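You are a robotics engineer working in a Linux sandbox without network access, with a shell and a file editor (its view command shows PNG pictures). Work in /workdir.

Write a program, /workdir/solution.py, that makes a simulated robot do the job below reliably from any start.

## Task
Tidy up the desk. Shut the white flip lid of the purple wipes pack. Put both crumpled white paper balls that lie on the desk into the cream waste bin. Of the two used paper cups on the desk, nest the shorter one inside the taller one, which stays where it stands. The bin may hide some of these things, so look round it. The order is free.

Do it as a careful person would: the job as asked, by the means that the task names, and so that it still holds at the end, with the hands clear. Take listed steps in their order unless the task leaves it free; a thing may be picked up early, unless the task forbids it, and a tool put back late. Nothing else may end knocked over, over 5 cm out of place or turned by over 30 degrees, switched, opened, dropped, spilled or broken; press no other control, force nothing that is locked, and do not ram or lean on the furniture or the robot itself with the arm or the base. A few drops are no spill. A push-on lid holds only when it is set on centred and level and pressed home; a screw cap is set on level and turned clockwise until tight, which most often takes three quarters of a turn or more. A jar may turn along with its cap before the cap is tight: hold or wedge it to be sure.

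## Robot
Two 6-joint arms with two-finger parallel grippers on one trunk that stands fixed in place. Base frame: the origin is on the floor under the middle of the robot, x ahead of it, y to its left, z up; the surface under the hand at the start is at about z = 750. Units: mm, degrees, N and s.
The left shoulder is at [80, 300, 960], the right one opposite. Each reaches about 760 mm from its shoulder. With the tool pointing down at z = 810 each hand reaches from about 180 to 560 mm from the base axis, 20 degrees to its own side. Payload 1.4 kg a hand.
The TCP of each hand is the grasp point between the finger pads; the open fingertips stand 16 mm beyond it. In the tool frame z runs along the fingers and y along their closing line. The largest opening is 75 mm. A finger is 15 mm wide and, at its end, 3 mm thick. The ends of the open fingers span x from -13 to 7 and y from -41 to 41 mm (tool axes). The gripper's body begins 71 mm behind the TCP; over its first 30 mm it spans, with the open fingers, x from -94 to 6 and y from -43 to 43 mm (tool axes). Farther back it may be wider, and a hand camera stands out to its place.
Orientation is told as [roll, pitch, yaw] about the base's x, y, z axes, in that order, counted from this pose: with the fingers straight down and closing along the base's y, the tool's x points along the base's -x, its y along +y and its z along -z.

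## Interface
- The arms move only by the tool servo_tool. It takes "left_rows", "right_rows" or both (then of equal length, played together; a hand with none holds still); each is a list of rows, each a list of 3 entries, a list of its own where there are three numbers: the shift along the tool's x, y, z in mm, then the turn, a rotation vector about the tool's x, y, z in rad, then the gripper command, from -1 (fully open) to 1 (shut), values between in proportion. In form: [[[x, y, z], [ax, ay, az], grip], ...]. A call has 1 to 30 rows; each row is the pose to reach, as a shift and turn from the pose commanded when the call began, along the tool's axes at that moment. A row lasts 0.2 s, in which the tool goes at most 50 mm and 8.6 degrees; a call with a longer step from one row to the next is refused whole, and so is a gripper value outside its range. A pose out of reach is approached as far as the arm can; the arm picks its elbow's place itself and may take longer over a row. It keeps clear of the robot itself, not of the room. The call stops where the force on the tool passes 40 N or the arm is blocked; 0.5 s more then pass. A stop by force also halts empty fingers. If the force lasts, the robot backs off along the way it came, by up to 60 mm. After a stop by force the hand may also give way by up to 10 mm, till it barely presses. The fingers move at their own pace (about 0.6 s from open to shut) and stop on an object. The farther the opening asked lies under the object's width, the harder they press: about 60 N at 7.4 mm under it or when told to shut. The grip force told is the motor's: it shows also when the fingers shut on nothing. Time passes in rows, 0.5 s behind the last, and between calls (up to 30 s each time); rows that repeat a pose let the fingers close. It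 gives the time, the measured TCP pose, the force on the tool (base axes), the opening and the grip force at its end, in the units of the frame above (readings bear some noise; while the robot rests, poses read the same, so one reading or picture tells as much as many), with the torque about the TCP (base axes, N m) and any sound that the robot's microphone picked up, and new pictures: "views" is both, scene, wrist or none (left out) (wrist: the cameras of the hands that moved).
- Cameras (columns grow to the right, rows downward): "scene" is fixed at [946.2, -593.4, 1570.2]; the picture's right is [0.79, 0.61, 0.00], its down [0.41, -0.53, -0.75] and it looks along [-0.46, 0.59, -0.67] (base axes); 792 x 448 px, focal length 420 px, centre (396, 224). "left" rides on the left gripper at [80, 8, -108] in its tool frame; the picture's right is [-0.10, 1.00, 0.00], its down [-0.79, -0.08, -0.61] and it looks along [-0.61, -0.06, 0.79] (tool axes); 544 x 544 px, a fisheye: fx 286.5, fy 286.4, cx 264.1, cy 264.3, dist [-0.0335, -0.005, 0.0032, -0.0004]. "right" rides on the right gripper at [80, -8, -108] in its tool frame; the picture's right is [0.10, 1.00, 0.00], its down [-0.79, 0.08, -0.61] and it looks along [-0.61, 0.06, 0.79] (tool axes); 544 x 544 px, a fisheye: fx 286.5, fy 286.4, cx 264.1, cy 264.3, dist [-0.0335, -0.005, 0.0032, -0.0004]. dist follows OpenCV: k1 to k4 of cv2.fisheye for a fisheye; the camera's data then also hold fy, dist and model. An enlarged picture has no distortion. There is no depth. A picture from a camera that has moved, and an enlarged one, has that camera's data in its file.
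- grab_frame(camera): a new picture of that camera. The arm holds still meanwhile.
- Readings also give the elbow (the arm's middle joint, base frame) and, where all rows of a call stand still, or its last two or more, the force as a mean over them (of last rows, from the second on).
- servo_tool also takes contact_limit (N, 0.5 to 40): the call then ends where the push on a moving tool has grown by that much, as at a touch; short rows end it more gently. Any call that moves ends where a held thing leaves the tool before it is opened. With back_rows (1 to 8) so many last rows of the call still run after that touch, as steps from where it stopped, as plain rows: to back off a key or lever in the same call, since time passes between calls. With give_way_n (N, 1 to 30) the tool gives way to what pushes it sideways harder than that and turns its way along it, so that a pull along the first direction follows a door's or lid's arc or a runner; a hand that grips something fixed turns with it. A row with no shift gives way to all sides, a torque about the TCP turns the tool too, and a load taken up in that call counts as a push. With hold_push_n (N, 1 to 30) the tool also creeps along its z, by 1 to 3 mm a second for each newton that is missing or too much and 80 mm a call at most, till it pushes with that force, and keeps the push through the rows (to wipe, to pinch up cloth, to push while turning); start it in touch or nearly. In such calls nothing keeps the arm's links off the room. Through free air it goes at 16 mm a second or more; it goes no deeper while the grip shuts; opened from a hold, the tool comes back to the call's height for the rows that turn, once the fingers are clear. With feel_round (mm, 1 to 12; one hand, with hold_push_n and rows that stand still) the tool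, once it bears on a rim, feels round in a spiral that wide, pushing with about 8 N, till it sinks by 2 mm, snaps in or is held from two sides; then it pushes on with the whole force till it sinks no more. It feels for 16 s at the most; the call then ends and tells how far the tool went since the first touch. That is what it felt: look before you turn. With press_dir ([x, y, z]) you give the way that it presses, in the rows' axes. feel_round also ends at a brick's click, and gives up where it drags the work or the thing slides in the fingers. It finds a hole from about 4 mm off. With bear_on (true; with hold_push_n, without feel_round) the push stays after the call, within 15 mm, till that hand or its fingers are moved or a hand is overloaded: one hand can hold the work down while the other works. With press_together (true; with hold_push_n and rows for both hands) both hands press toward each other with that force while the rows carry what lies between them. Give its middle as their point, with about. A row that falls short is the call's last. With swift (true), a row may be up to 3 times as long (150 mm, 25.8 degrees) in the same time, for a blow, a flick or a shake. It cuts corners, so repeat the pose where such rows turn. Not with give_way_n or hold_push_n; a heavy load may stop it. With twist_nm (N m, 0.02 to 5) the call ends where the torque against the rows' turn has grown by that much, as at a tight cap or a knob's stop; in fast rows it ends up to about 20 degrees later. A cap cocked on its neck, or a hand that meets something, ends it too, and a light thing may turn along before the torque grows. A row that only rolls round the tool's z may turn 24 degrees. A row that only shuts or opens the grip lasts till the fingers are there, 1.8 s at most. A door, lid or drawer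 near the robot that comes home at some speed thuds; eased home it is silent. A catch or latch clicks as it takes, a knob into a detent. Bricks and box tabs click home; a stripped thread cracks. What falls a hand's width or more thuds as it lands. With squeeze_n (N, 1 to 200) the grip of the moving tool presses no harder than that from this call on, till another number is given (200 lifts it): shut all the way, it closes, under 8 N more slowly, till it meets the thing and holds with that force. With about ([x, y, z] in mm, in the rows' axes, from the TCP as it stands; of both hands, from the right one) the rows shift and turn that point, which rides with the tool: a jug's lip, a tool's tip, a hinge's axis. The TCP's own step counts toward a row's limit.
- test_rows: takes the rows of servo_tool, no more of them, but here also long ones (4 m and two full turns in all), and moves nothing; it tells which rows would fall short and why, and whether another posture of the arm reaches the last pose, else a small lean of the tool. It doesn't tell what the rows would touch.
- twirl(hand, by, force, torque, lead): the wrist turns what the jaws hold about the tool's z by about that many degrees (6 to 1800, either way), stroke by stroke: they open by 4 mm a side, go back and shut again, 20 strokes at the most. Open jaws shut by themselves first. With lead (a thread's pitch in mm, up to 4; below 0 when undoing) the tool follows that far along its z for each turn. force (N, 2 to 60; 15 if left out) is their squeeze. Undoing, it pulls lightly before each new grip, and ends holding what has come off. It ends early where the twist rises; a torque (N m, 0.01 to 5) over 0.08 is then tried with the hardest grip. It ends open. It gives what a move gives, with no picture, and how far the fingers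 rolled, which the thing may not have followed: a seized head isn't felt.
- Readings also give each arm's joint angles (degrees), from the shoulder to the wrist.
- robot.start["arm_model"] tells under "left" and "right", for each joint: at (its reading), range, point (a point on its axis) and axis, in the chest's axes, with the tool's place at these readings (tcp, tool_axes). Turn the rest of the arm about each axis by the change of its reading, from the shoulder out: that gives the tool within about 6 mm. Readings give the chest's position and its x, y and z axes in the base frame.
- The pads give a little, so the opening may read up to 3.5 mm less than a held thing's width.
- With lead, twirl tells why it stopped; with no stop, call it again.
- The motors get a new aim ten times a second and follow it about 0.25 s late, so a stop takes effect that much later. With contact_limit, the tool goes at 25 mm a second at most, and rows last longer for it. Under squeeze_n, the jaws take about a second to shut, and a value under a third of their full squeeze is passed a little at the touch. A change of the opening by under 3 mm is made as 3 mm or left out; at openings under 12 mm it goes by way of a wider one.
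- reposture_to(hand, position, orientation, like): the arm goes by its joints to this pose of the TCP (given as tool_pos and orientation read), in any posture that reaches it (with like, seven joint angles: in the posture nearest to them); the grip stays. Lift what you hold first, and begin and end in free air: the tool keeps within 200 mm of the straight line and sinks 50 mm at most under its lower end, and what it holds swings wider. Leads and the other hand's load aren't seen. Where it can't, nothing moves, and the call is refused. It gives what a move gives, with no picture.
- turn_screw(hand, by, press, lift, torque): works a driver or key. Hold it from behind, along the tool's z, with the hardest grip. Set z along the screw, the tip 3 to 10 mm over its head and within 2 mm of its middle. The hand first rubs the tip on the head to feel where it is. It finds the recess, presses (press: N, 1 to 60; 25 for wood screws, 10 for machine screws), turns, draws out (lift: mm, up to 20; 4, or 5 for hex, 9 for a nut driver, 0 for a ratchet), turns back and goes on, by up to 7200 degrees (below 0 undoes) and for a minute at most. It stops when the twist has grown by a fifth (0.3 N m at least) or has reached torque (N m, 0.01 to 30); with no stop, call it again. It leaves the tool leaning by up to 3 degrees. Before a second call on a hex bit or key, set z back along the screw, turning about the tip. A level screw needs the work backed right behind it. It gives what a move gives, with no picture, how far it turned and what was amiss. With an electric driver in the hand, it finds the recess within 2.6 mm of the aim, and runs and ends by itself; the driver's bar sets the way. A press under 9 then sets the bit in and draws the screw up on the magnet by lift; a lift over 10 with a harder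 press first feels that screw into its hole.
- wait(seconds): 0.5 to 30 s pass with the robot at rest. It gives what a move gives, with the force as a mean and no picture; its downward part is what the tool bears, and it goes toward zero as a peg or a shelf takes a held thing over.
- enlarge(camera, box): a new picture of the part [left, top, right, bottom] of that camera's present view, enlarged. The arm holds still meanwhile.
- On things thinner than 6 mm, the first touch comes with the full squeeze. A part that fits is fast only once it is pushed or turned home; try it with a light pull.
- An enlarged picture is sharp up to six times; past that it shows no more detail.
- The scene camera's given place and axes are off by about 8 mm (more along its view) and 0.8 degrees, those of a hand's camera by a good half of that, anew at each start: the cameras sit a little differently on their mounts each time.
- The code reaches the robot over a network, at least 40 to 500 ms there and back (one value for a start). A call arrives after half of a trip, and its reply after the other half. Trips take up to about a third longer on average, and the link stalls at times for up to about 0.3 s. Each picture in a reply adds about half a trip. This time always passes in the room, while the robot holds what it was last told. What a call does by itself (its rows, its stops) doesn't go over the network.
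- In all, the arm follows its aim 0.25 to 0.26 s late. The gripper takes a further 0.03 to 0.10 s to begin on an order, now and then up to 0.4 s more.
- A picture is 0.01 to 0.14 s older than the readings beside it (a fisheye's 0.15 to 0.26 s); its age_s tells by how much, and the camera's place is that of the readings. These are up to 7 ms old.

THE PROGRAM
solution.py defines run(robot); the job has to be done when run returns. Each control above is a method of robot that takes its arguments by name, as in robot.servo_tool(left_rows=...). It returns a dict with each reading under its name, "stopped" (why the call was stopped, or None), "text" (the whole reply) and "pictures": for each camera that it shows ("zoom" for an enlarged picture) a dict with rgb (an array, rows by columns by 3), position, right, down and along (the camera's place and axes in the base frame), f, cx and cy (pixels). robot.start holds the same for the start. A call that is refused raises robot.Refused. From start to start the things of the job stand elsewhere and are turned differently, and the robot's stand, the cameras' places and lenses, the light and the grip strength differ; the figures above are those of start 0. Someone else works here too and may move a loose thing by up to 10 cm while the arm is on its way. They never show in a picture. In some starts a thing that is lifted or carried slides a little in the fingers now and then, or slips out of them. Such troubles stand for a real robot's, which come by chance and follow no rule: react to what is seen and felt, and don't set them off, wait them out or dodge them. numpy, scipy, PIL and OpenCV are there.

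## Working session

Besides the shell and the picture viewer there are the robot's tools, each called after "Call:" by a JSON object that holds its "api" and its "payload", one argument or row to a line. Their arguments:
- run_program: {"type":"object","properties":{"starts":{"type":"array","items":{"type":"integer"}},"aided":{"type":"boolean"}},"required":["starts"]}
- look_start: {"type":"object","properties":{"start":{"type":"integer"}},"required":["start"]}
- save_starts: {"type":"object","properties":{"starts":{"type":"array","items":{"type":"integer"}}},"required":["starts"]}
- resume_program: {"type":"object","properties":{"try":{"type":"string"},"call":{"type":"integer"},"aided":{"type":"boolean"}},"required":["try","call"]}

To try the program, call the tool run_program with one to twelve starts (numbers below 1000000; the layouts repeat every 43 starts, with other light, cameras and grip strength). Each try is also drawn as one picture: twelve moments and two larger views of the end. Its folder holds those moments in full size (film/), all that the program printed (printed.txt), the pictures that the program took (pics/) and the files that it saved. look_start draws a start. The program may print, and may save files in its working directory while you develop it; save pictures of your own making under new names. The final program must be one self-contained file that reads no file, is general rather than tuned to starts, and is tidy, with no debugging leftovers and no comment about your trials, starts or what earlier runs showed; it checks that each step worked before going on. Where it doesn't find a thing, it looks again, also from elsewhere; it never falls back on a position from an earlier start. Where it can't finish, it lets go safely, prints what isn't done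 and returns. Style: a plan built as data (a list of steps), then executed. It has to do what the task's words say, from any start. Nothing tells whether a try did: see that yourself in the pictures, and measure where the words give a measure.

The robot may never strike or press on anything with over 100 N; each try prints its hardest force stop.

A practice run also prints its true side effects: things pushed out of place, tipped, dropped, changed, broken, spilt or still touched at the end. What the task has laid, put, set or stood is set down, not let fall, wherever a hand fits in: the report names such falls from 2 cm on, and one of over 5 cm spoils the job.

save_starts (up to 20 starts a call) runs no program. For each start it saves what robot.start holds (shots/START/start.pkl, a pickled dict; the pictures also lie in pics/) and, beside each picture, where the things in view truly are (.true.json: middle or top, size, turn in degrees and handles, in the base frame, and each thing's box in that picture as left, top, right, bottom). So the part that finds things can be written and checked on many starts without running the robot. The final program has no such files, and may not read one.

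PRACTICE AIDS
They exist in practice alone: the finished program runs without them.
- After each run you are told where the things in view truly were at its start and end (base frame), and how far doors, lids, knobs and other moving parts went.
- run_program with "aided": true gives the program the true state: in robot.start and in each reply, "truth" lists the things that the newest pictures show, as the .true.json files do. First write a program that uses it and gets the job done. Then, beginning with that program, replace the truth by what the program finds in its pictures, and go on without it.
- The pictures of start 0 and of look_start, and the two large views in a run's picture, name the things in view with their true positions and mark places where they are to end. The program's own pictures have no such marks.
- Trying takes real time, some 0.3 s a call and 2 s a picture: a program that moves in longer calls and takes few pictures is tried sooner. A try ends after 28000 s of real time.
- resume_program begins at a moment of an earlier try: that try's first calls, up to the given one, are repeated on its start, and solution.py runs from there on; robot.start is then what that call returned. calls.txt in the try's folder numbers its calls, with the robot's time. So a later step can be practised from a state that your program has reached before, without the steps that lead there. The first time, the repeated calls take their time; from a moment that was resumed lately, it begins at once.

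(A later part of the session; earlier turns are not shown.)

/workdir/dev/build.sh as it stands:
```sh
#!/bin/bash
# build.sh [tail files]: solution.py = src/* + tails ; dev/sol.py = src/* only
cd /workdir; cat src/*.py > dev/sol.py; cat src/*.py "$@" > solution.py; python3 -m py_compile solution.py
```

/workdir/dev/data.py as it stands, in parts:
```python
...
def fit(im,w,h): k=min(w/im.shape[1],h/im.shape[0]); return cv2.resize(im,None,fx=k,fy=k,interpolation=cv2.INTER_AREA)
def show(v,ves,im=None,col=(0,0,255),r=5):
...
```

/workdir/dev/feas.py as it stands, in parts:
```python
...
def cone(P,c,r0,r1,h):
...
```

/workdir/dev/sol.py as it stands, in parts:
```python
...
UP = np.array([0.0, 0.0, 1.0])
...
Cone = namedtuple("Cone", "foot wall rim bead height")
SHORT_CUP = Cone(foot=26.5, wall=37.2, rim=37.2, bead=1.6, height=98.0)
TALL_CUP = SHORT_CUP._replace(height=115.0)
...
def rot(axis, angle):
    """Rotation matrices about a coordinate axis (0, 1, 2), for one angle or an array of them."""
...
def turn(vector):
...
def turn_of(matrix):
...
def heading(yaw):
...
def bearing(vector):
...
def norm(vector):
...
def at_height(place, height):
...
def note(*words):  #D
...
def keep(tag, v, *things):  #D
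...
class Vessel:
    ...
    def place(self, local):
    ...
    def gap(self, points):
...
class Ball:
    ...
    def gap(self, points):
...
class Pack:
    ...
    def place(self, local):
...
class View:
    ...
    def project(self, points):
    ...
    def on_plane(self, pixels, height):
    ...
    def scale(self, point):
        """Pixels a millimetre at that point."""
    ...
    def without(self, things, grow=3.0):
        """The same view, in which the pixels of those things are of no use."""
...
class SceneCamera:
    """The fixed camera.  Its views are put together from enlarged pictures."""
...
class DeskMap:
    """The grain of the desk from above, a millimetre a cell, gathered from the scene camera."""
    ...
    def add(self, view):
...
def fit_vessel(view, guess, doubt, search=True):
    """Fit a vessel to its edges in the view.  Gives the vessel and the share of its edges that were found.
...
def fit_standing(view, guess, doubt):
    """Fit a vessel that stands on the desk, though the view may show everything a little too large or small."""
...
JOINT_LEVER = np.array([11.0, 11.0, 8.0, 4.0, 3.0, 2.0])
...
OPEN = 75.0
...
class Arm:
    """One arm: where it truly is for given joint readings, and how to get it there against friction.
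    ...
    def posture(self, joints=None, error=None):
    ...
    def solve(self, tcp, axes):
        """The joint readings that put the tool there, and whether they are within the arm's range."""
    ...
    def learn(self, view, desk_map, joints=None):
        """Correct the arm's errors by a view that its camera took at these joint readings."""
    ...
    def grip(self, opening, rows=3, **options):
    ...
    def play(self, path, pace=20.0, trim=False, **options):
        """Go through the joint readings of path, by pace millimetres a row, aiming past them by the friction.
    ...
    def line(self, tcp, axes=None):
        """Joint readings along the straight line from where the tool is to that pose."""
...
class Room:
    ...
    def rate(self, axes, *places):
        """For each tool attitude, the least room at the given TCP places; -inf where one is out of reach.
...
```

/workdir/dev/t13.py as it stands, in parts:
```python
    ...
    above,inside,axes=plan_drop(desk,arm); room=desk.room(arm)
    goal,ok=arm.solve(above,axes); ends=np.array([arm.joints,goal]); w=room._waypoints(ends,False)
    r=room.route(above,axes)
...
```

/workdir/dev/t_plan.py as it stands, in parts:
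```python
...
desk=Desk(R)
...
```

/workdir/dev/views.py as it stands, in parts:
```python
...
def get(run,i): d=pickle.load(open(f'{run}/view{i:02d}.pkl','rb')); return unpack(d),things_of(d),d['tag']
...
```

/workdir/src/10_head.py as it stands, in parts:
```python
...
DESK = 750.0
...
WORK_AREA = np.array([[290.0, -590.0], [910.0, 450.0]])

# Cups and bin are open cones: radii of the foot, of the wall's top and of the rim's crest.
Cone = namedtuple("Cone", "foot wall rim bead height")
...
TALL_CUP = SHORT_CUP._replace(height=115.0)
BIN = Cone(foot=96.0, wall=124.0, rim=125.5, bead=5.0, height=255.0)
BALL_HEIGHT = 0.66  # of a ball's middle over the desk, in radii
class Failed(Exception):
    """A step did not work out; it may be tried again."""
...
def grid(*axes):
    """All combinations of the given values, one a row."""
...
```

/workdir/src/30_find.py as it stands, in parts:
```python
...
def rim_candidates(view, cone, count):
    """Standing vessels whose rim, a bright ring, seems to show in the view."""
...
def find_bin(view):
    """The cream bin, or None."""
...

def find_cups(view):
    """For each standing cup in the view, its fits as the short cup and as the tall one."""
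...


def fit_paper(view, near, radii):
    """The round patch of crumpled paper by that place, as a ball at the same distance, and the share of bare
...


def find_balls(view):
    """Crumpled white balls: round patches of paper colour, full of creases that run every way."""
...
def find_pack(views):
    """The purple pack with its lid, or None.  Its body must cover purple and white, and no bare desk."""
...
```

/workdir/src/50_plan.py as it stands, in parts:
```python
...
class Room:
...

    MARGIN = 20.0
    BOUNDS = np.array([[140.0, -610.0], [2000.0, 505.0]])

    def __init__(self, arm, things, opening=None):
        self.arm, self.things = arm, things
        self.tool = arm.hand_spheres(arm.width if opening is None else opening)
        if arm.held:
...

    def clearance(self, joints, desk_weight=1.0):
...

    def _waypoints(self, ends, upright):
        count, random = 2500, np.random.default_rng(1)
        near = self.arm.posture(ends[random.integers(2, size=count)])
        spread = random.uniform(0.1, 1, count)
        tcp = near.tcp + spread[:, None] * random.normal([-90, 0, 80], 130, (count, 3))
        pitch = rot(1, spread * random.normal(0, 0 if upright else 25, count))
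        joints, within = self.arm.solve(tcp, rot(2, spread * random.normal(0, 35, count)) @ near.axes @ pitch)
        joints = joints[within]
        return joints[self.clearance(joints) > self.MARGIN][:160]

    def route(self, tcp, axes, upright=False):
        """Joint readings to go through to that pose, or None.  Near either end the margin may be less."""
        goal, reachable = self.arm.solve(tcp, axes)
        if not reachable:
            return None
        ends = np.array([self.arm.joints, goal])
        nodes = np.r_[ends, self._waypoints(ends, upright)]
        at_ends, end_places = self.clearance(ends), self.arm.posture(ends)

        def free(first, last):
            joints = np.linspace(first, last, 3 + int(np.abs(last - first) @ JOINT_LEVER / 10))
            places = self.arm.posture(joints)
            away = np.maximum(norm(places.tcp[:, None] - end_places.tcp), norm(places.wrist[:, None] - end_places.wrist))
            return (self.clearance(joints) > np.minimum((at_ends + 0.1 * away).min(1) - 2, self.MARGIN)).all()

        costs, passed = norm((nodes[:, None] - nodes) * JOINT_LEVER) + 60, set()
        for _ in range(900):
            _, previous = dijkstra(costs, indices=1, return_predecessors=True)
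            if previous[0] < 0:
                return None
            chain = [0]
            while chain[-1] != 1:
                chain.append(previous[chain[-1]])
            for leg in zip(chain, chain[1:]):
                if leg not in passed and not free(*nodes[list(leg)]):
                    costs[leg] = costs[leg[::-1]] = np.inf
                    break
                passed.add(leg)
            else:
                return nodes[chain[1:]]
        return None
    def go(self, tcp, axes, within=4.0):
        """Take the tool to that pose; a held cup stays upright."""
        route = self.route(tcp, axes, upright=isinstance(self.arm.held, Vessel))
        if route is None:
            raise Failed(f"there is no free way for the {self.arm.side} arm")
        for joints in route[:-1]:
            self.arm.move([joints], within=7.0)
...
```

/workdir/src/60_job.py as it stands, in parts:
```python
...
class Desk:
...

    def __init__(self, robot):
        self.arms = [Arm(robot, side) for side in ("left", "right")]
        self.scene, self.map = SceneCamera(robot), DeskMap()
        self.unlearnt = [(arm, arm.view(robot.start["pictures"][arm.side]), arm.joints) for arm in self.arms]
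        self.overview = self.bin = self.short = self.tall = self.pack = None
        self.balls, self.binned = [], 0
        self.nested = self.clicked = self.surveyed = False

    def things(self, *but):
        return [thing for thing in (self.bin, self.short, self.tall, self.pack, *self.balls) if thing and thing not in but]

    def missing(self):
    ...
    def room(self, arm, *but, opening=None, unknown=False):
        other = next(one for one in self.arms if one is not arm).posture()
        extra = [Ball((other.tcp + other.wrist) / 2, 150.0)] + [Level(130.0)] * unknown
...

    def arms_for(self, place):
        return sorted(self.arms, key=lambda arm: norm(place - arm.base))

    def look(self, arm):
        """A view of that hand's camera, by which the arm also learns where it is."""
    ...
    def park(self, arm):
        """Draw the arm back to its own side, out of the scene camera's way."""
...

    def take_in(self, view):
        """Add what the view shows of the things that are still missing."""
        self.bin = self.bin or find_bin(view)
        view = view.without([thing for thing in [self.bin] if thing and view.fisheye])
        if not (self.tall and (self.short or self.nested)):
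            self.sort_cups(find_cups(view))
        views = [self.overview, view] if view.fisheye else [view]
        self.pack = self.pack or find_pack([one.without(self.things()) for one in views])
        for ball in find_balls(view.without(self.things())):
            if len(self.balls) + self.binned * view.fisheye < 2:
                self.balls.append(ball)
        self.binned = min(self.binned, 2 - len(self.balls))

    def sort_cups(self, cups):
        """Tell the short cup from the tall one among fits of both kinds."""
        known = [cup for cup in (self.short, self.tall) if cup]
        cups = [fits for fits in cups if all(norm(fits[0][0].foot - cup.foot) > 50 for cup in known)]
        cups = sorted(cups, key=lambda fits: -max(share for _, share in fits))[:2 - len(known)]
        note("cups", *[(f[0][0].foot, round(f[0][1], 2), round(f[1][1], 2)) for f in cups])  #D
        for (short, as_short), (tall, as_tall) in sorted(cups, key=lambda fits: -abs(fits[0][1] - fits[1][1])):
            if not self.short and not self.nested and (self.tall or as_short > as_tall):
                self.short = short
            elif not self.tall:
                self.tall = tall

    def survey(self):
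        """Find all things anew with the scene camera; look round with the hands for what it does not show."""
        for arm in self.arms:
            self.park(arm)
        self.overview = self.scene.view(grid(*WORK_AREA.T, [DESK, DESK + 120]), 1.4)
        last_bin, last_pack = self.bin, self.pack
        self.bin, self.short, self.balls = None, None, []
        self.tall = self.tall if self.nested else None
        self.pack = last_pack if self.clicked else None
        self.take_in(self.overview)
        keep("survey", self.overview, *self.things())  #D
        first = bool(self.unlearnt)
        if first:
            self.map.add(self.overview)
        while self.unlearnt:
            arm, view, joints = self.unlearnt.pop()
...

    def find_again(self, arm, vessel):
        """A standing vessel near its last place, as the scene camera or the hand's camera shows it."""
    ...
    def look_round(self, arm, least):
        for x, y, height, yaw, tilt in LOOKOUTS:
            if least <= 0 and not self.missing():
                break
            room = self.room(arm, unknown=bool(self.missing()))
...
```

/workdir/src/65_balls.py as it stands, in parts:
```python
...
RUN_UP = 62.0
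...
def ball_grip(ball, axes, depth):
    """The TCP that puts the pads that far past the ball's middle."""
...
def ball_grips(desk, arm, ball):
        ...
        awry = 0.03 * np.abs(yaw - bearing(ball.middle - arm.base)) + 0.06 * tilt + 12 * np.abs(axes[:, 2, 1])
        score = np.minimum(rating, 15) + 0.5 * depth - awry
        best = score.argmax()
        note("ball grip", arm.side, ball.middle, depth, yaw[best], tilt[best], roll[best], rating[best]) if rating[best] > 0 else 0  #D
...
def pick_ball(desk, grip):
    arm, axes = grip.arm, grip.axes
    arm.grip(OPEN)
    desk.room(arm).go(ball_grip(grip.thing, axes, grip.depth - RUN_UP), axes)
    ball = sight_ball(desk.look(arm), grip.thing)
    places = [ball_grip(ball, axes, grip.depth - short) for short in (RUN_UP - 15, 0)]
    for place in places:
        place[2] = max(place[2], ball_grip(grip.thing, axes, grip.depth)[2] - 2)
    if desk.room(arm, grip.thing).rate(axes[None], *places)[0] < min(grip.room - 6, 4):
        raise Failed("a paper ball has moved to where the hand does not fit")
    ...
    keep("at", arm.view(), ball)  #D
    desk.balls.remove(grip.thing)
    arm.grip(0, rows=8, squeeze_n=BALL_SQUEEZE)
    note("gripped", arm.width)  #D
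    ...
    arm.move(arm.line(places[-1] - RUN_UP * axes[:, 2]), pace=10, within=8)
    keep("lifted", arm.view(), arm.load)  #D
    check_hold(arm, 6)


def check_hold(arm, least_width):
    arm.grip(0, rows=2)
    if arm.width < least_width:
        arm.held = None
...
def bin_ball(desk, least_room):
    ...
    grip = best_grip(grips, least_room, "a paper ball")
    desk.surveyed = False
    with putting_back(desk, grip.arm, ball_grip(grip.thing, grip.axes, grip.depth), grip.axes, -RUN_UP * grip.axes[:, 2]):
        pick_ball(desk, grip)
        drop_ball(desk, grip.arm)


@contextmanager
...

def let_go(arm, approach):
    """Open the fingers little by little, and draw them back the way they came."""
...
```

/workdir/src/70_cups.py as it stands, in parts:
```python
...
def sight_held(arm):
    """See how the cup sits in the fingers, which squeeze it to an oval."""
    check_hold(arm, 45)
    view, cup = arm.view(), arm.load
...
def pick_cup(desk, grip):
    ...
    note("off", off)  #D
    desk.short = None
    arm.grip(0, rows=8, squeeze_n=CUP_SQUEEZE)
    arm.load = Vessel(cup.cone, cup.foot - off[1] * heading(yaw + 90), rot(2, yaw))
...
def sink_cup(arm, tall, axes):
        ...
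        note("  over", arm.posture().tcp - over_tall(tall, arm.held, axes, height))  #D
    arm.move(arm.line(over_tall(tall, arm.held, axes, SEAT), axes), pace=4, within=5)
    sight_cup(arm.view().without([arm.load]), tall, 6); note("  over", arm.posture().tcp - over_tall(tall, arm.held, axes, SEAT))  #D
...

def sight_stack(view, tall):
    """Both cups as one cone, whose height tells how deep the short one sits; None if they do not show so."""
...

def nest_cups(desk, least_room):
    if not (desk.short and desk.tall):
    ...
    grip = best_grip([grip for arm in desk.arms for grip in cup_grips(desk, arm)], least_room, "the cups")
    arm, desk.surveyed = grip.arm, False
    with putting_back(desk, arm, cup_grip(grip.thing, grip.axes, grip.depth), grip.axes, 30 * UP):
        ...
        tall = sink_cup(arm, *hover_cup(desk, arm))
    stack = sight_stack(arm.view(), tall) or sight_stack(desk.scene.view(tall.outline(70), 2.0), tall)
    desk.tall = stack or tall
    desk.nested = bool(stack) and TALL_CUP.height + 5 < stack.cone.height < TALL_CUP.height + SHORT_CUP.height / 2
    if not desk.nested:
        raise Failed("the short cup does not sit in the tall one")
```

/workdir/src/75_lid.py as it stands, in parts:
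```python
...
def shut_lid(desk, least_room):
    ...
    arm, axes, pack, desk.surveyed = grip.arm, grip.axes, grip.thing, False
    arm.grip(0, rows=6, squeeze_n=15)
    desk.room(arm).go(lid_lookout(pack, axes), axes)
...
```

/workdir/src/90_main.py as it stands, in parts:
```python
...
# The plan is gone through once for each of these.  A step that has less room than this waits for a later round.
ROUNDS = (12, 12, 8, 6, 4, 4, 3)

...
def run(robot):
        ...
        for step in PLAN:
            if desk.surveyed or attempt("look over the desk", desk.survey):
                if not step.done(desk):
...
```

```bash
cd /workdir && python3 - <<'E'
import re
p='src/50_plan.py'; s=open(p).read()
a=s.index("    def _waypoints"); b=s.index("    def go(")
s=s[:a]+'''    def _waypoints(self, ends, upright):
        """Free postures that mix the place, the height and the attitude of both ends, with some scatter."""
        count, random, tool = 2000, np.random.default_rng(1), self.arm.posture(ends)
        across, high, turned = random.uniform(-0.6, 1.6, (3, count, 1)).clip(0, 1)
        scatter = random.uniform(0, 1, (count, 1)) * random.normal([-60, 0, 70, 0, 0], [110, 110, 110, 30, 25], (count, 5))
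        tcp = tool.tcp[0] + np.c_[across, across, high] * (tool.tcp[1] - tool.tcp[0]) + scatter[:, :3]
        axes = turn(turned * turn_of(tool.axes[1] @ tool.axes[0].T)) @ tool.axes[0]
        joints, within = self.arm.solve(tcp, rot(2, scatter[:, 3]) @ axes @ rot(1, scatter[:, 4] * (not upright)))
        joints = joints[within]
        return joints[self.clearance(joints) > self.MARGIN][:200]

    def route(self, tcp, axes, upright=False):
        """Joint readings to go through to that pose, or None.  Near either end the margin may be less."""
        goal, reachable = self.arm.solve(tcp, axes)
        if not reachable:
            return None
        ends = np.array([self.arm.joints, goal])
        at_ends, end_places = self.clearance(ends), self.arm.posture(ends)

        def free(first, last, count):
            joints = np.linspace(first, last, count)
            places = self.arm.posture(joints[..., None, :])
            away = np.maximum(norm(places.tcp - end_places.tcp), norm(places.wrist - end_places.wrist))
            return (self.clearance(joints) > np.minimum((at_ends + 0.1 * away).min(-1) - 2, self.MARGIN)).all(0)

        def wholly_free(first, last):
            return free(first, last, 3 + int(np.abs(last - first) @ JOINT_LEVER / 10))

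        if wholly_free(*ends):
            return ends[1:]
        nodes = np.r_[ends, self._waypoints(ends, upright)]
        costs = norm((nodes[:, None] - nodes) * JOINT_LEVER) + 60
        for end in (0, 1):
            blocked = ~free(ends[end], nodes, 10)
            costs[end, blocked] = costs[blocked, end] = np.inf
        for _ in range(600):
            _, previous = dijkstra(costs, indices=1, return_predecessors=True)
            if previous[0] < 0:
                break
            chain = [0]
            while chain[-1] != 1:
                chain.append(previous[chain[-1]])
            legs = sorted(zip(chain, chain[1:]), key=lambda leg: min(leg) < 2)
            blocked = next((leg for leg in legs if not wholly_free(*nodes[list(leg)])), None)
            if not blocked:
                return nodes[chain[1:]]
            costs[blocked] = costs[blocked[::-1]] = np.inf
        return None

'''+s[b:]
open(p,'w').write(s)
E
bash dev/build.sh; cd dev; python3 t13.py
```

```text
0 left 15 1 True [50.2 65.2] 200 3 0.4
0 right 18 1 True [32.8 78. ] 200 2 0.4
1 left 15 1 True [50.2 66.1] 200 3 0.4
1 right -2 1 True [-3.  78.5] 200 2 0.3
2 left 15 1 True [50.2 64.4] 200 2 0.3
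2 right 15 1 True [27.3 77.6] 200 2 0.4
3 left 15 1 True [50.2 65.7] 200 3 0.4
3 right 25 1 True [25. 78.] 200 2 0.5
4 left 15 1 True [50.2 65.7] 200 2 0.4
4 right 21 2 True [21.4 85.9] 200 2 0.6
5 left 15 1 True [50.2 65.7] 200 3 0.4
5 right 15 2 True [23.8 57.9] 200 2 0.6
6 left 15 1 True [50.2 65.7] 200 3 0.4
6 right 9 2 True [23.4 57.6] 200 2 0.8
7 left 15 1 True [50.2 85.5] 200 2 0.5
7 right 27 1 True [33.8 78. ] 200 2 0.3
8 left 15 1 True [50.2 66.1] 200 3 0.3
8 right 22 2 True [33.8 97.1] 200 2 0.6
9 left 15 1 True [50.2 65.3] 200 3 0.4
9 right -14 2 True [-28.2  57. ] 200 2 0.5
10 left 15 1 True [50.2 80.5] 200 2 0.5
10 right 15 1 True [23.8 57.1] 200 2 0.3
11 left 15 1 True [50.2 65.3] 200 3 0.4
11 right 27 1 True [27.6 85.9] 200 2 0.3
12 left 15 1 True [50.2 85.5] 200 2 0.5
12 right 14 2 True [20.8 77.8] 200 2 0.6
13 left 15 1 True [50.2 64.8] 200 3 0.5
13 right 15 1 True [ 15.4 100.5] 200 2 0.4
14 left 15 1 True [50.2 85.5] 200 2 0.5
14 right 21 2 True [21.  97.1] 200 3 0.6
15 left 15 1 True [50.2 64.8] 200 3 0.5
15 right 22 1 True [22.  79.2] 200 2 0.4
16 left 15 1 True [50.2 64.8] 200 2 0.5
16 right 27 1 True [33.1 85.9] 200 2 0.4
17 left 15 1 True [50.2 65.3] 200 2 0.3
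17 right 9 2 True [16.9 85.9] 200 2 0.6
18 left 15 1 True [50.2 65.2] 200 3 0.3
18 right 3 2 True [ 3.1 77.8] 200 2 0.6
19 left 15 1 True [50.2 65.2] 200 2 0.3
19 right 4 2 True [10.5 57.2] 200 2 0.5
20 left 15 1 True [50.2 85.5] 200 2 0.4
20 right 10 2 True [ 9.6 55.7] 200 3 0.8
21 left 15 1 True [50.2 65.2] 200 2 0.4
21 right 5 2 True [ 8.5 77.8] 200 2 0.6
22 left 15 1 True [50.2 66.1] 200 3 0.4
22 right 15 1 True [27.3 85.9] 200 2 0.4
23 left 15 1 True [50.2 64.4] 200 2 0.3
23 right 14 1 True [27.3 77.6] 200 2 0.4
24 left 15 1 True [47.9 64.8] 200 2 0.5
24 right 17 1 True [30.7 85.9] 200 2 0.4
25 left 15 1 True [50.2 85.1] 200 2 0.5
25 right 28 2 True [30.7 85.9] 200 2 0.6
26 left 15 1 True [50.2 64.8] 200 3 0.5
26 right 21 1 True [33.8 78. ] 200 2 0.4
27 left 15 1 True [50.2 85.5] 200 2 0.8
27 right 26 1 True [42.  78.8] 200 2 0.4
28 left 15 1 True [48.5 65.2] 200 2 0.4
28 right 18 1 True [21.1 57.8] 200 3 0.5
29 left 15 1 True [50.2 65.3] 200 3 0.5
29 right 27 1 True [33.8 85.9] 200 2 0.4
30 left 15 1 True [50.2 65.7] 200 2 0.3
30 right 10 2 True [20.1 85.9] 200 2 0.6
```

```bash
cd /workdir/dev && cat > t14.py <<'E'
from views import *
for run in ('../runs/015_start0','../runs/015_start2'):
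    v,T,tag=get(run,28); tall=T[0]
    print(run,tall.foot)
    for h in range(8,64,4):
        collar=Vessel(SHORT_CUP._replace(foot=37.2-10.7*h/98,height=float(h)),tall.place(UP*115),tall.lean)
        s,share=fit_vessel(v,collar,[2,2,2,0,0]); print(h,s.foot-collar.foot,round(share,2),end=' | ')
    print()
    # negative: the tall cup alone, seen earlier
    n=len(glob.glob(run+'/view*.pkl'))
    for i in range(n):
        v,T,tag=get(run,i)
        if tag=='survey' and i in (0,29):
            print(i,[(h,round(fit_standing(v,Vessel(TALL_CUP._replace(height=float(h)),tall.foot*[1,1,0]+[0,0,750]),14)[1],2)) for h in range(110,170,5)])
    for i in (17,18):
        v,T,tag=get(run,i); c=T[0]; print(tag,[round(fit_vessel(v,Vessel(SHORT_CUP._replace(foot=37.2-10.7*h/98,height=float(h)),c.place(UP*98),c.lean),[2,2,2,0,0])[1],2) for h in range(8,64,4)])
E
python3 t14.py
```

```text
../runs/015_start0 [ 678.8 -167.   754.1]
8 [ 3.2  1.5 -1.5] 0.56 | 12 [3.1 6.8 3.2] 0.65 | 16 [2.5 5.2 1.7] 0.74 | 20 [0.7 0.5 5. ] 0.81 | 24 [0.8 0.9 1.9] 0.72 | 28 [ 0.8  0.9 -1.3] 0.67 | 32 [-0.7 -2.7  0.8] 0.54 | 36 [-1.5 -4.5  0.6] 0.49 | 40 [-2.6 -7.5  0.9] 0.46 | 44 [4.  2.4 0.9] 0.33 | 48 [3.7 0.2 4.3] 0.56 | 52 [4.  0.5 1.3] 0.4 | 56 [ 2.6 -2.   1. ] 0.4 | 60 [ 1.7 -4.1 -0.9] 0.37 | 
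0 [(110, np.float64(0.84)), (115, np.float64(0.99)), (120, np.float64(0.8)), (125, np.float64(0.87)), (130, np.float64(0.8)), (135, np.float64(0.76)), (140, np.float64(0.4)), (145, np.float64(0.33)), (150, np.float64(0.27)), (155, np.float64(0.41)), (160, np.float64(0.37)), (165, np.float64(0.37))]
29 [(110, np.float64(0.67)), (115, np.float64(0.74)), (120, np.float64(0.57)), (125, np.float64(0.6)), (130, np.float64(0.56)), (135, np.float64(0.61)), (140, np.float64(0.84)), (145, np.float64(0.71)), (150, np.float64(0.74)), (155, np.float64(0.73)), (160, np.float64(0.73)), (165, np.float64(0.72))]
cup [np.float64(0.46), np.float64(0.4), np.float64(0.51), np.float64(0.51), np.float64(0.46), np.float64(0.4), np.float64(0.33), np.float64(0.4), np.float64(0.37), np.float64(0.4), np.float64(0.33), np.float64(0.28), np.float64(0.39), np.float64(0.36)]
cup [np.float64(0.47), np.float64(0.39), np.float64(0.37), np.float64(0.4), np.float64(0.37), np.float64(0.44), np.float64(0.42), np.float64(0.37), np.float64(0.45), np.float64(0.42), np.float64(0.49), np.float64(0.45), np.float64(0.5), np.float64(0.57)]
../runs/015_start2 [ 682.7 -215.1  749.8]
8 [-0.7  2.   2. ] 0.61 | 12 [-1.3  1.8  0.4] 0.65 | 16 [10.   0.9  3.1] 0.77 | 20 [6.9 0.4 3.8] 0.79 | 24 [ 3.7 -0.1  3.7] 0.72 | 28 [ 0.7 -0.6  3.6] 0.89 | 32 [ 0.3 -0.7  1.7] 0.58 | 36 [-1.  -0.9  0.5] 0.6 | 40 [-4.4 -1.5  0.6] 0.49 | 44 [-7.9 -1.9  2.8] 0.51 | 48 [-3.4 -0.4  0.1] 0.39 | 52 [-11.2  -2.6  -0.1] 0.35 | 56 [-13.7  -2.9  -0.2] 0.37 | 60 [-13.8  -2.6  -0. ] 0.28 | 
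0 [(110, np.float64(0.82)), (115, np.float64(0.99)), (120, np.float64(0.96)), (125, np.float64(0.82)), (130, np.float64(0.83)), (135, np.float64(0.79)), (140, np.float64(0.55)), (145, np.float64(0.54)), (150, np.float64(0.5)), (155, np.float64(0.45)), (160, np.float64(0.4)), (165, np.float64(0.45))]
29 [(110, np.float64(0.76)), (115, np.float64(0.72)), (120, np.float64(0.65)), (125, np.float64(0.74)), (130, np.float64(0.65)), (135, np.float64(0.7)), (140, np.float64(0.59)), (145, np.float64(0.61)), (150, np.float64(0.78)), (155, np.float64(0.72)), (160, np.float64(0.67)), (165, np.float64(0.7))]
cup [np.float64(0.58), np.float64(0.39), np.float64(0.47), np.float64(0.49), np.float64(0.44), np.float64(0.44), np.float64(0.47), np.float64(0.47), np.float64(0.4), np.float64(0.4), np.float64(0.42), np.float64(0.28), np.float64(0.39), np.float64(0.3)]
cup [np.float64(0.39), np.float64(0.23), np.float64(0.3), np.float64(0.26), np.float64(0.28), np.float64(0.5), np.float64(0.47), np.float64(0.44), np.float64(0.43), np.float64(0.32), np.float64(0.43), np.float64(0.36), np.float64(0.5), np.float64(0.36)]
```

```bash
cd /workdir/dev && cat > t14.py <<'E'
from views import *
def stack(h): return Cone(26.5,26.5+10.7*h/115,37.2,1.6,float(h))
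for run in ('../runs/015_start0','../runs/015_start2'):
    v,T,tag=get(run,28); tall=T[0]
    print(run,tall.foot)
    for i in (0,29,28,30,31,32,33,34,35,36,37,38,39,40,41,42):
        v,T,tag=get(run,i)
        if v.scale(tall.middle)<.7: continue
        fits=[fit_standing(v,Vessel(stack(h),at_height(tall.foot,0)),14) for h in (115,136,140,144,148,152,156)]
        print(i,tag,round(v.scale(tall.middle),2),[float(round(f[1],2)) for f in fits],fits[3][0].foot)
E
python3 t14.py
```

```text
../runs/015_start0 [ 678.8 -167.   754.1]
0 survey 1.55 [0.99, 0.54, 0.34, 0.52, 0.49, 0.52, 0.56] [ 679.9 -158.1  750. ]
29 survey 1.55 [0.74, 0.87, 0.96, 0.94, 0.79, 0.8, 0.66] [ 678.9 -165.3  750. ]
28 stack 1.5 [0.75, 0.82, 0.68, 0.88, 0.77, 0.65, 0.63] [ 681.  -161.3  750. ]
39 round 0.74 [0.77, 0.67, 0.87, 0.87, 0.87, 0.61, 0.61] [ 679.4 -163.   750. ]
41 round 0.9 [0.73, 0.62, 0.7, 0.8, 0.77, 0.48, 0.79] [ 678.5 -163.9  750. ]
42 round 1.08 [0.72, 0.65, 0.76, 0.85, 0.59, 0.55, 0.54] [ 679.4 -163.4  750. ]
../runs/015_start2 [ 682.7 -215.1  749.8]
0 survey 1.47 [0.99, 0.6, 0.57, 0.56, 0.51, 0.54, 0.54] [ 680.1 -214.4  750. ]
29 survey 1.47 [0.72, 0.63, 0.59, 0.74, 0.78, 0.89, 0.8] [ 679.5 -214.4  750. ]
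28 stack 1.42 [0.77, 0.67, 0.58, 0.75, 0.72, 0.56, 0.56] [ 683.3 -215.   750. ]
39 round 0.79 [0.72, 0.61, 0.68, 0.74, 0.78, 0.76, 0.45] [ 682.4 -214.   750. ]
41 round 0.93 [0.67, 0.49, 0.52, 0.74, 0.8, 0.52, 0.53] [ 683.3 -214.8  750. ]
42 round 1.2 [0.67, 0.62, 0.65, 0.71, 0.88, 0.49, 0.46] [ 681.7 -212.8  750. ]
```

```bash
cd /workdir && python3 - <<'E'
def sub(p,a,b):
    s=open(p).read(); assert s.count(a)==1,(p,a,s.count(a)); open(p,'w').write(s.replace(a,b))
def cut(p,a,b,new):
    s=open(p).read(); i=s.index(a); j=s.index(b,i) if b else len(s); open(p,'w').write(s[:i]+new+s[j:])

sub('src/10_head.py','''BIN = Cone(''','''STACKS = [TALL_CUP._replace(wall=37.2 + 0.093 * rise, height=115.0 + rise) for rise in (21, 25, 29, 33, 37, 43)]
BIN = Cone(''')
sub('src/10_head.py',"radii of the foot, of the wall's top and of the rim's crest.","radii of the foot, of the wall's top and of the rim's crest.  So are the nested cups.")

cut('src/30_find.py','def find_cups','def fit_paper','''def find_cups(view, cones):
    """For each standing cup in the view, its fits as each of these cones; the clearest cup comes first."""
    cups = []
    for guess in rim_candidates(view, SHORT_CUP._replace(height=np.mean([cone.height for cone in cones])), 5):
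        rim = view.project(guess.foot + UP * guess.cone.height)
        fits = [fit_standing(view, Vessel(cone, at_height(view.on_plane(rim, cone.height), 0)), 7) for cone in cones]
        if max(share for _, share in fits) > (0.75 if view.fisheye else 0.6) and view.scale(guess.middle) > 0.7:
            cups.append(fits)
    return sorted(cups, key=lambda fits: -max(share for _, share in fits))


''')

p='src/60_job.py'
cut(p,'    def __init__','    def things','''    def __init__(self, robot):
        self.arms = [Arm(robot, side) for side in ("left", "right")]
        self.scene, self.map = SceneCamera(robot), DeskMap()
        self.unlearnt = [(arm, arm.view(robot.start["pictures"][arm.side]), arm.joints) for arm in self.arms]
        self.overview = self.bin = self.short = self.tall = self.pack = None
        self.balls, self.binned, self.tried = [], 0, []
        self.let_in = self.nested = self.clicked = self.surveyed = False
        self.searches_left = 4

''')
sub(p,'''    def arms_for(self, place):
        return sorted(self.arms, key=lambda arm: norm(place - arm.base))

''','')
cut(p,'    def take_in','    def find_again','''    def take_in(self, view):
        """Add what the view shows of the things that are still missing."""
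        self.bin = self.bin or find_bin(view)
        view = view.without([thing for thing in [self.bin] if thing and view.fisheye])
        if self.let_in and not self.nested:
            self.find_stack(view)
        if not (self.nested or self.tall and self.short):
            self.sort_cups(find_cups(view, [SHORT_CUP, TALL_CUP]))
        views = [self.overview, view] if view.fisheye else [view]
        self.pack = self.pack or find_pack([one.without(self.things()) for one in views])
        for ball in find_balls(view.without(self.things())):
            if len(self.balls) + self.binned * view.fisheye < 2:
                self.balls.append(ball)
        self.binned = min(self.binned, 2 - len(self.balls))

    def find_stack(self, view):
        for fits in find_cups(view, [SHORT_CUP, TALL_CUP, *STACKS]):
            cup, share = max(fits, key=lambda fit: fit[1])
            note("stack", cup.foot, [round(float(fit[1]), 2) for fit in fits])  #D
            if cup.cone in STACKS and share > 0.75 and not self.nested:
                self.tall, self.short, self.nested = cup, None, True

    def sort_cups(self, cups):
        """Tell the short cup from the tall one among fits of both kinds."""
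        known = [cup for cup in (self.short, self.tall) if cup]
        cups = [fits for fits in cups if all(norm(fits[0][0].foot - cup.foot) > 50 for cup in known)][:2 - len(known)]
        note("cups", *[(f[0][0].foot, round(float(f[0][1]), 2), round(float(f[1][1]), 2)) for f in cups])  #D
        for (short, as_short), (tall, as_tall) in sorted(cups, key=lambda fits: -abs(fits[0][1] - fits[1][1])):
            if not self.short and (self.tall or as_short > as_tall):
                self.short = short
            elif not self.tall:
                self.tall = tall

    def survey(self):
        """Find the things anew with the scene camera, and look round with the hands for those that it does not show."""
        for arm in self.arms:
            self.park(arm)
        last = copy(self)
        self.overview = self.scene.view(grid(*WORK_AREA.T, [DESK, DESK + 120]), 1.4)
        self.bin, self.short, self.balls = None, None, []
        self.tall = self.tall if self.nested else None
        self.pack = self.pack if self.clicked else None
        self.take_in(self.overview)
        keep("survey", self.overview, *self.things())  #D
        self.recall(last)
        if self.unlearnt:
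            self.map.add(self.overview)
        for arm, view, joints in self.unlearnt:
            if arm.learn(view, self.map, joints):
                self.take_in(view)
        least_looks, self.unlearnt = len(self.unlearnt), []
        if not self.bin:
            raise Failed("the bin is not to be seen")
        self.searches_left -= bool(self.missing())
        for arm in self.arms:
            self.look_round(arm, least_looks)
        self.surveyed = True
        note("survey", self.missing(), *[(type(t).__name__, t.middle) for t in self.things()])  #D

    def recall(self, last):
        """Keep the things that the scene camera does not show where they were last seen."""
        if self.pack and last.pack and not self.pack.lid_open:
            self.pack.yaw += 180 * round((last.pack.yaw - self.pack.yaw) / 180)
        self.bin, self.tall, self.pack = self.bin or last.bin, self.tall or last.tall, self.pack or last.pack
        self.short = self.short or last.short
        hidden = [old for old in last.balls if all(new.gap(old.middle) > 110 for new in self.balls)]
        self.balls += hidden[:2 - self.binned - len(self.balls)]

''')
sub(p,'''            if least <= 0 and not self.missing():
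                break''','''            if least <= 0 and (self.searches_left < 0 or not self.missing()):
                break''')

p='src/65_balls.py'
sub(p,'''    arm.grip(OPEN)
    desk.room(arm).go(ball_grip(grip.thing, axes, grip.depth - RUN_UP), axes)
''','''    arm.grip(OPEN)
    desk.room(arm).go(ball_grip(grip.thing, axes, grip.depth - RUN_UP), axes)
    desk.balls.remove(grip.thing)
    desk.tried.append(grip.thing)
''')
sub(p,'''    desk.balls.remove(grip.thing)
    arm.grip(0, rows=8''','''    arm.grip(0, rows=8''')
sub(p,"    if desk.room(arm, grip.thing).rate(axes[None], *places)[0]","    if desk.room(arm).rate(axes[None], *places)[0]")
sub(p,'''        score = np.minimum(rating, 15) + 0.5 * depth - awry
''','''        score = np.minimum(rating, 15) + 0.5 * depth - awry - 10 * sum(old.gap(ball.middle) < 20 for old in desk.tried)
''')

p='src/70_cups.py'
cut(p,'def sight_stack','def nest_cups','')
cut(p,'    stack = sight_stack','    if not desk.nested','''    desk.tall, desk.let_in = Vessel(STACKS[-1], tall.foot), True
    keep("stack", arm.view(), desk.tall)  #D
    desk.survey()
''')
sub(p,'''axes, SEAT), axes), pace=4, within=5)''','''axes, SEAT), axes), pace=4, within=2)''')
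sub(p,'''    desk.look(arm)
    for short''','''    desk.look(arm)
    desk.short = None
    for short''')
sub(p,'''    desk.short = None
    arm.grip(0, rows=8''','''    arm.grip(0, rows=8''')
sub('src/90_main.py','ROUNDS = (12, 12, 8, 6, 4, 4, 3)','ROUNDS = (12, 12, 8, 4, 3)')
sub('src/90_main.py','''            if desk.surveyed or attempt("look over the desk", desk.survey):''','''            if desk.surveyed or attempt("look over the desk", desk.survey):''')
E
bash dev/build.sh; cd dev; cat > t14.py <<'E'
from views import *
for run in ('../runs/015_start0','../runs/015_start2'):
    for i in (0,29,39,41,42):
        v,T,tag=get(run,i)
        for fits in find_cups(v,[SHORT_CUP,TALL_CUP,*STACKS]): print(i,tag,max(fits,key=lambda f:f[1])[0].foot,[float(round(f[1],2)) for f in fits])
E
python3 t14.py
```

```text
0 survey [ 680.2 -158.5  750. ] [0.77, 0.99, 0.52, 0.51, 0.29, 0.3, 0.29, 0.3]
0 survey [ 485.7 -306.1  750. ] [0.99, 0.77, 0.34, 0.33, 0.28, 0.28, 0.21, 0.26]
29 survey [ 678.2 -164.1  750. ] [0.32, 0.61, 0.84, 0.96, 0.95, 0.79, 0.8, 0.61]
39 round [ 679.6 -162.5  750. ] [0.41, 0.79, 0.4, 0.38, 0.42, 0.35, 0.27, 0.33]
41 round [ 678.5 -163.9  750. ] [0.17, 0.35, 0.45, 0.68, 0.82, 0.57, 0.48, 0.28]
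42 round [ 679.4 -163.4  750. ] [0.28, 0.26, 0.45, 0.77, 0.85, 0.57, 0.52, 0.28]
0 survey [ 461.7 -262.   750. ] [1.0, 0.84, 0.55, 0.32, 0.28, 0.57, 0.52, 0.26]
0 survey [ 679.9 -214.7  750. ] [0.67, 0.99, 0.41, 0.62, 0.49, 0.27, 0.29, 0.32]
29 survey [ 680.6 -214.8  750. ] [0.65, 0.73, 0.68, 0.59, 0.72, 0.78, 0.87, 0.76]
39 round [ 681.4 -215.2  750. ] [0.2, 0.23, 0.6, 0.6, 0.74, 0.78, 0.55, 0.44]
41 round [ 681.1 -215.7  750. ] [0.23, 0.29, 0.44, 0.68, 0.74, 0.82, 0.52, 0.29]
```

```bash
cd /workdir && cat > dev/ed.py <<'E'
def sub(p,a,b):
    p='/workdir/src/'+p; s=open(p).read(); assert s.count(a)==1,(p,a,s.count(a)); open(p,'w').write(s.replace(a,b))
def cut(p,a,b,new):
    p='/workdir/src/'+p; s=open(p).read(); i=s.index(a); j=s.index(b,i) if b else len(s); open(p,'w').write(s[:i]+new+s[j:])
E
cd dev && python3 - <<'E'
from ed import *
p='50_plan.py'
sub(p,'''        """Free postures that mix the place, the height and the attitude of both ends, with some scatter."""''',
'''        """Postures a step back or up from either end, and free ones that mix the two ends, with some scatter."""''')
sub(p,'''        joints = joints[within]
        return joints[self.clearance(joints) > self.MARGIN][:200]''','''        joints, along = joints[within], tool.axes[..., 2]
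        steps, within = self.arm.solve(tool.tcp + 60 * np.array([-along, -heading(bearing(along)), [UP, UP]]), tool.axes)
        return np.r_[steps[within], joints[self.clearance(joints) > self.margin][:200]]''')
sub(p,"self.MARGIN)).all(0)","self.margin)).all(0)")
sub(p,'''    MARGIN = 20.0
''','')
sub(p,"        self.arm, self.things = arm, things\n","        self.arm, self.things, self.margin = arm, things, 20.0\n")
sub(p,"    def route(self, tcp, axes, upright=False):","    def route(self, tcp, axes):")
sub(p,"self._waypoints(ends, upright)]","self._waypoints(ends)]")
sub(p,"def _waypoints(self, ends, upright):","def _waypoints(self, ends):")
sub(p,'''        joints, within = self.arm.solve(tcp, rot(2, scatter[:, 3]) @ axes @ rot(1, scatter[:, 4] * (not upright)))
''','''        pitch = 0 if isinstance(self.arm.held, Vessel) else scatter[:, 4]
        joints, within = self.arm.solve(tcp, rot(2, scatter[:, 3]) @ axes @ rot(1, pitch))
''')
cut(p,"        route = self.route(tcp, axes, upright","        for joints in route",'''        for self.margin in (20.0, 8.0):
            route = self.route(tcp, axes)
            if route is not None:
                break
        else:
            raise Failed(f"there is no free way for the {self.arm.side} arm")
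''')

p='60_job.py'
sub(p,'''        other = next(one''','''        """The room that an arm has among the things, but for those given and the one that it holds."""
        but += tuple(self.tried[-1:] if arm.held else [])
        other = next(one''')
cut(p,'''        """Keep the things that the scene''',"    def find_again",'''        """Keep the things that the scene camera does not show where they were, unless a hand has gone for them."""
        if self.pack and last.pack and not self.pack.lid_open:
            self.pack.yaw += 180 * round((last.pack.yaw - self.pack.yaw) / 180)
        untried = last.things(*self.tried)
        for name in ("bin", "short", "tall", "pack"):
            if not getattr(self, name) and getattr(last, name) in untried:
                setattr(self, name, getattr(last, name))
        hidden = [old for old in last.balls if old in untried and all(new.gap(old.middle) > 110 for new in self.balls)]
        self.balls += hidden[:2 - self.binned - len(self.balls)]

''')

p='65_balls.py'
sub(p,'''    desk.balls.remove(grip.thing)
    desk.tried.append(grip.thing)
''','')
sub(p,"    if desk.room(arm).rate(axes[None], *places)[0]","    if desk.room(arm, grip.thing).rate(axes[None], *places)[0]")
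sub(p,"sum(old.gap(ball.middle) < 20 for old in desk.tried)","sum(norm(old.middle - ball.middle) < 50 for old in desk.tried)")
cut(p,"    desk.surveyed = False\n    with putting_back","def let_go",'''    with handling(desk, grip, ball_grip(grip.thing, grip.axes, grip.depth), -RUN_UP * grip.axes[:, 2]):
        pick_ball(desk, grip)
        drop_ball(desk, grip.arm)


@contextmanager
def handling(desk, grip, place, lift):
    """If the step fails with its thing still in the hand, set that down where it was taken, or else where it is."""
    arm, desk.surveyed = grip.arm, False
    desk.tried.append(grip.thing)
    try:
        yield
    except Failed as trouble:
        note("trouble", trouble)  #D
        if arm.held:
            check_hold(arm)
            try:
                desk.room(arm).go(place + lift, grip.axes)
            except Failed:
                place = np.r_[arm.posture().tcp[:2], place[2]]
            arm.play(arm.line(place), pace=5, contact_limit=20)
            let_go(arm, grip.axes[:, 2] if isinstance(arm.held, Ball) else heading(bearing(grip.axes[:, 2])))
        raise


''')
sub(p,'''def check_hold(arm, least_width):
    arm.grip(0, rows=2)
    if arm.width < least_width:''','''def check_hold(arm):
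    arm.grip(0, rows=2)
    if arm.width < 6:''')
sub(p,'''arm.load)  #D
    check_hold(arm, 6)''','''arm.load)  #D
    check_hold(arm)''')
sub(p,'''    check_hold(arm, 6)
    arm.move''','''    check_hold(arm)
    arm.move''')
sub(p,"        drop_ball(desk, grip.arm)\n","        drop_ball(desk, grip.arm)\n    desk.balls.remove(grip.thing)\n")
p='70_cups.py'
sub(p,"check_hold(arm, 45)","check_hold(arm)")
sub(p,'''    desk.short = None
    for short''','''    for short''')
cut(p,"    arm, desk.surveyed = grip.arm, False","    keep(\"stack\"",'''    with handling(desk, grip, cup_grip(grip.thing, grip.axes, grip.depth), 30 * UP):
        pick_cup(desk, grip)
        tall = sink_cup(grip.arm, *hover_cup(desk, grip.arm))
    desk.short, desk.tall, desk.let_in = None, Vessel(STACKS[-1], tall.foot), True
''')
sub(p,'keep("stack", arm.view()','keep("stack", grip.arm.view()')
p='75_lid.py'
sub(p,'''    arm.grip(0, rows=6''','''    desk.tried.append(pack)
    arm.grip(0, rows=6''')
E
cd .. && bash dev/build.sh && cd dev && sed -i 's/w=room._waypoints(ends,False)/w=room._waypoints(ends)/' t13.py && python3 t13.py 0 18
```

```text
0 left 15 1 True [50.2 65.2] 205 3 0.5
0 right 18 1 True [32.8 78. ] 204 2 0.3
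18 left 15 1 True [50.2 65.2] 204 3 0.3
18 right 3 2 True [ 3.1 77.8] 205 2 0.6
```

Call:
{"api": "run_program", "payload": {
  "starts": [0,2,4],
  "aided": true
}}

```text
start 0: the program ran to its end; ended at 340 s after 213 calls; force stops 1, the hardest at 40 N; side effects: none; picture: runs/016_start0/film.png
truly, at the start (base frame, mm): wipes lid middle [660.0, 204.0, 845.0], turned to 100.0 degrees (shut 0.0, open 150.0); paper ball middle [722.0, -298.0, 773.0]; waste bin middle [477.0, -80.0, 878.0], turned 95.0 degrees; paper ball middle [487.0, 205.0, 768.0]; used paper cup middle [481.0, -304.0, 799.0], turned 2.0 degrees; tall used paper cup middle [674.0, -156.0, 808.0], turned 152.0 degrees; wet wipe middle [660.0, 170.0, 799.0], its own corners [[592.0, 132.0, 798.0], [593.0, 203.0, 802.0], [728.0, 203.0, 802.0], [727.0, 132.0, 798.0]], 36% lying open; wet wipes pack middle [660.0, 170.0, 781.0], turned -90.0 degrees
truly, at the end (base frame, mm): wipes lid middle [666.0, 167.0, 816.0], turned to -0.0 degrees (shut 0.0, open 150.0); waste bin middle [477.0, -80.0, 878.0], turned 95.0 degrees; used paper cup middle [675.0, -156.0, 843.0], turned 38.0 degrees; tall used paper cup middle [674.0, -156.0, 808.0], turned 151.0 degrees
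truly, parts that move: wipes lid turns from 0 (shut) to 150 (open) degrees: 100 at the start, -0 to 100 on the way, -0 at the end; small notebook cover turns from 0 (shut) to 175 (open) degrees: -0 at the start, -0 to -0 on the way, -0 at the end; earbud case lid turns from 0 (shut) to 105 (open) degrees: -0 at the start, -0 to -0 on the way, -0 at the end; ctrl key slides from 0 (shut) to 1 (open) mm: -0 at the start, -0 to -0 on the way, -0 at the end; forward arrow key slides from 0 (shut) to 1 (open) mm: -0 at the start, -0 to -0 on the way, -0 at the end; down arrow key slides from 0 (shut) to 1 (open) mm: -0 at the start, -0 to -0 on the way, -0 at the end; end key slides from 0 (shut) to 1 (open) mm: -0 at the start, -0 to -0 on the way, -0 at the end; up arrow key slides from 0 (shut) to 1 (open) mm: -0 at the start, -0 to -0 on the way, -0 at the end
Could not put the other paper ball into the bin this time: a paper ball is not where it was.
Could not put the other paper ball into the bin this time: a paper ball is not where it was.
Could not put the other paper ball into the bin this time: a paper ball is not where it was.
Could not put the other paper ball into the bin this time: a paper ball is not where it was.
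The desk is tidy.

start 2: the program ran to its end; ended at 241 s after 174 calls; force stops 0; side effects: none; picture: runs/016_start2/film.png
truly, at the start (base frame, mm): wipes lid middle [660.0, 204.0, 845.0], turned to 100.0 degrees (shut 0.0, open 150.0); paper ball middle [722.0, -298.0, 773.0]; waste bin middle [441.0, -36.0, 878.0], turned -97.0 degrees; paper ball middle [487.0, 205.0, 768.0]; used paper cup middle [460.0, -260.0, 799.0], turned -123.0 degrees; tall used paper cup middle [681.0, -212.0, 808.0], turned -33.0 degrees; wet wipe middle [660.0, 170.0, 799.0], its own corners [[592.0, 132.0, 798.0], [593.0, 203.0, 802.0], [728.0, 203.0, 802.0], [727.0, 132.0, 798.0]], 36% lying open; binned tissue middle [438.0, -20.0, 765.0], its own corners [[401.0, 19.0, 795.0], [353.0, -64.0, 760.0], [478.0, -44.0, 786.0], [511.0, 25.0, 754.0]], 71% lying open; wet wipes pack middle [660.0, 170.0, 781.0], turned -90.0 degrees; charging plug middle [665.0, -469.0, 754.0], turned 90.0 degrees
truly, at the end (base frame, mm): wipes lid middle [663.0, 168.0, 816.0], turned to -0.0 degrees (shut 0.0, open 150.0); paper ball middle [379.0, -37.0, 783.0]; waste bin middle [441.0, -36.0, 878.0], turned -97.0 degrees; used paper cup middle [682.0, -214.0, 848.0], turned -156.0 degrees; tall used paper cup middle [682.0, -214.0, 808.0], turned -33.0 degrees
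truly, parts that move: wipes lid turns from 0 (shut) to 150 (open) degrees: 100 at the start, -0 to 100 on the way, -0 at the end; small notebook cover turns from 0 (shut) to 175 (open) degrees: -0 at the start, -0 to -0 on the way, -0 at the end; earbud case lid turns from 0 (shut) to 105 (open) degrees: -0 at the start, -0 to -0 on the way, -0 at the end; ctrl key slides from 0 (shut) to 1 (open) mm: -0 at the start, -0 to -0 on the way, -0 at the end; forward arrow key slides from 0 (shut) to 1 (open) mm: -0 at the start, -0 to -0 on the way, -0 at the end; down arrow key slides from 0 (shut) to 1 (open) mm: -0 at the start, -0 to -0 on the way, -0 at the end; up arrow key slides from 0 (shut) to 1 (open) mm: -0 at the start, -0 to -0 on the way, -0 at the end; second shift key slides from 0 (shut) to 1 (open) mm: -0 at the start, -0 to -0 on the way, -0 at the end
Could not put the other paper ball into the bin this time: a paper ball is not where it was.
Could not put the other paper ball into the bin this time: a paper ball is not where it was.
The desk is tidy.

start 4: the program ran to its end; ended at 482 s after 275 calls; force stops 0; side effects: none; picture: runs/016_start4/film.png
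truly, at the start (base frame, mm): wipes lid middle [660.0, 154.0, 845.0], turned to 100.0 degrees (shut 0.0, open 150.0); paper ball middle [722.0, -348.0, 773.0]; waste bin middle [504.0, -99.0, 878.0], turned -175.0 degrees; paper ball middle [487.0, 155.0, 768.0]; used paper cup middle [483.0, -402.0, 799.0], turned -152.0 degrees; tall used paper cup middle [804.0, -312.0, 808.0], turned 174.0 degrees; wet wipe middle [660.0, 120.0, 799.0], its own corners [[592.0, 82.0, 798.0], [593.0, 153.0, 802.0], [728.0, 153.0, 802.0], [727.0, 82.0, 798.0]], 36% lying open; wet wipes pack middle [660.0, 120.0, 781.0], turned -90.0 degrees; charging plug middle [665.0, -519.0, 754.0], turned 90.0 degrees
truly, at the end (base frame, mm): wipes lid middle [662.0, 118.0, 816.0], turned to -0.0 degrees (shut 0.0, open 150.0); paper ball middle [722.0, -348.0, 773.0]; waste bin middle [504.0, -99.0, 878.0], turned -175.0 degrees; used paper cup middle [803.0, -312.0, 843.0], turned -163.0 degrees; tall used paper cup middle [804.0, -312.0, 808.0], turned 174.0 degrees
truly, parts that move: wipes lid turns from 0 (shut) to 150 (open) degrees: 100 at the start, -0 to 100 on the way, -0 at the end; small notebook cover turns from 0 (shut) to 175 (open) degrees: -0 at the start, -0 to -0 on the way, -0 at the end; earbud case lid turns from 0 (shut) to 105 (open) degrees: -0 at the start, -0 to -0 on the way, -0 at the end; forward arrow key slides from 0 (shut) to 1 (open) mm: -0 at the start, -0 to -0 on the way, -0 at the end; down arrow key slides from 0 (shut) to 1 (open) mm: -0 at the start, -0 to -0 on the way, -0 at the end; end key slides from 0 (shut) to 1 (open) mm: -0 at the start, -0 to -0 on the way, -0 at the end; up arrow key slides from 0 (shut) to 1 (open) mm: -0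 at the start, -0 to -0 on the way, -0 at the end; back arrow key slides from 0 (shut) to 1 (open) mm: -0 at the start, -0 to -0 on the way, -0 at the end
Could not put the other paper ball into the bin this time: a paper ball is not where it was.
Could not put the other paper ball into the bin this time: a paper ball is not where it was.
Could not put the other paper ball into the bin this time: a paper ball is not where it was.
Could not put the other paper ball into the bin this time: a paper ball is not where it was.
Could not put the other paper ball into the bin this time: a paper ball is not where it was.
Not done: put the other paper ball into the bin.
```

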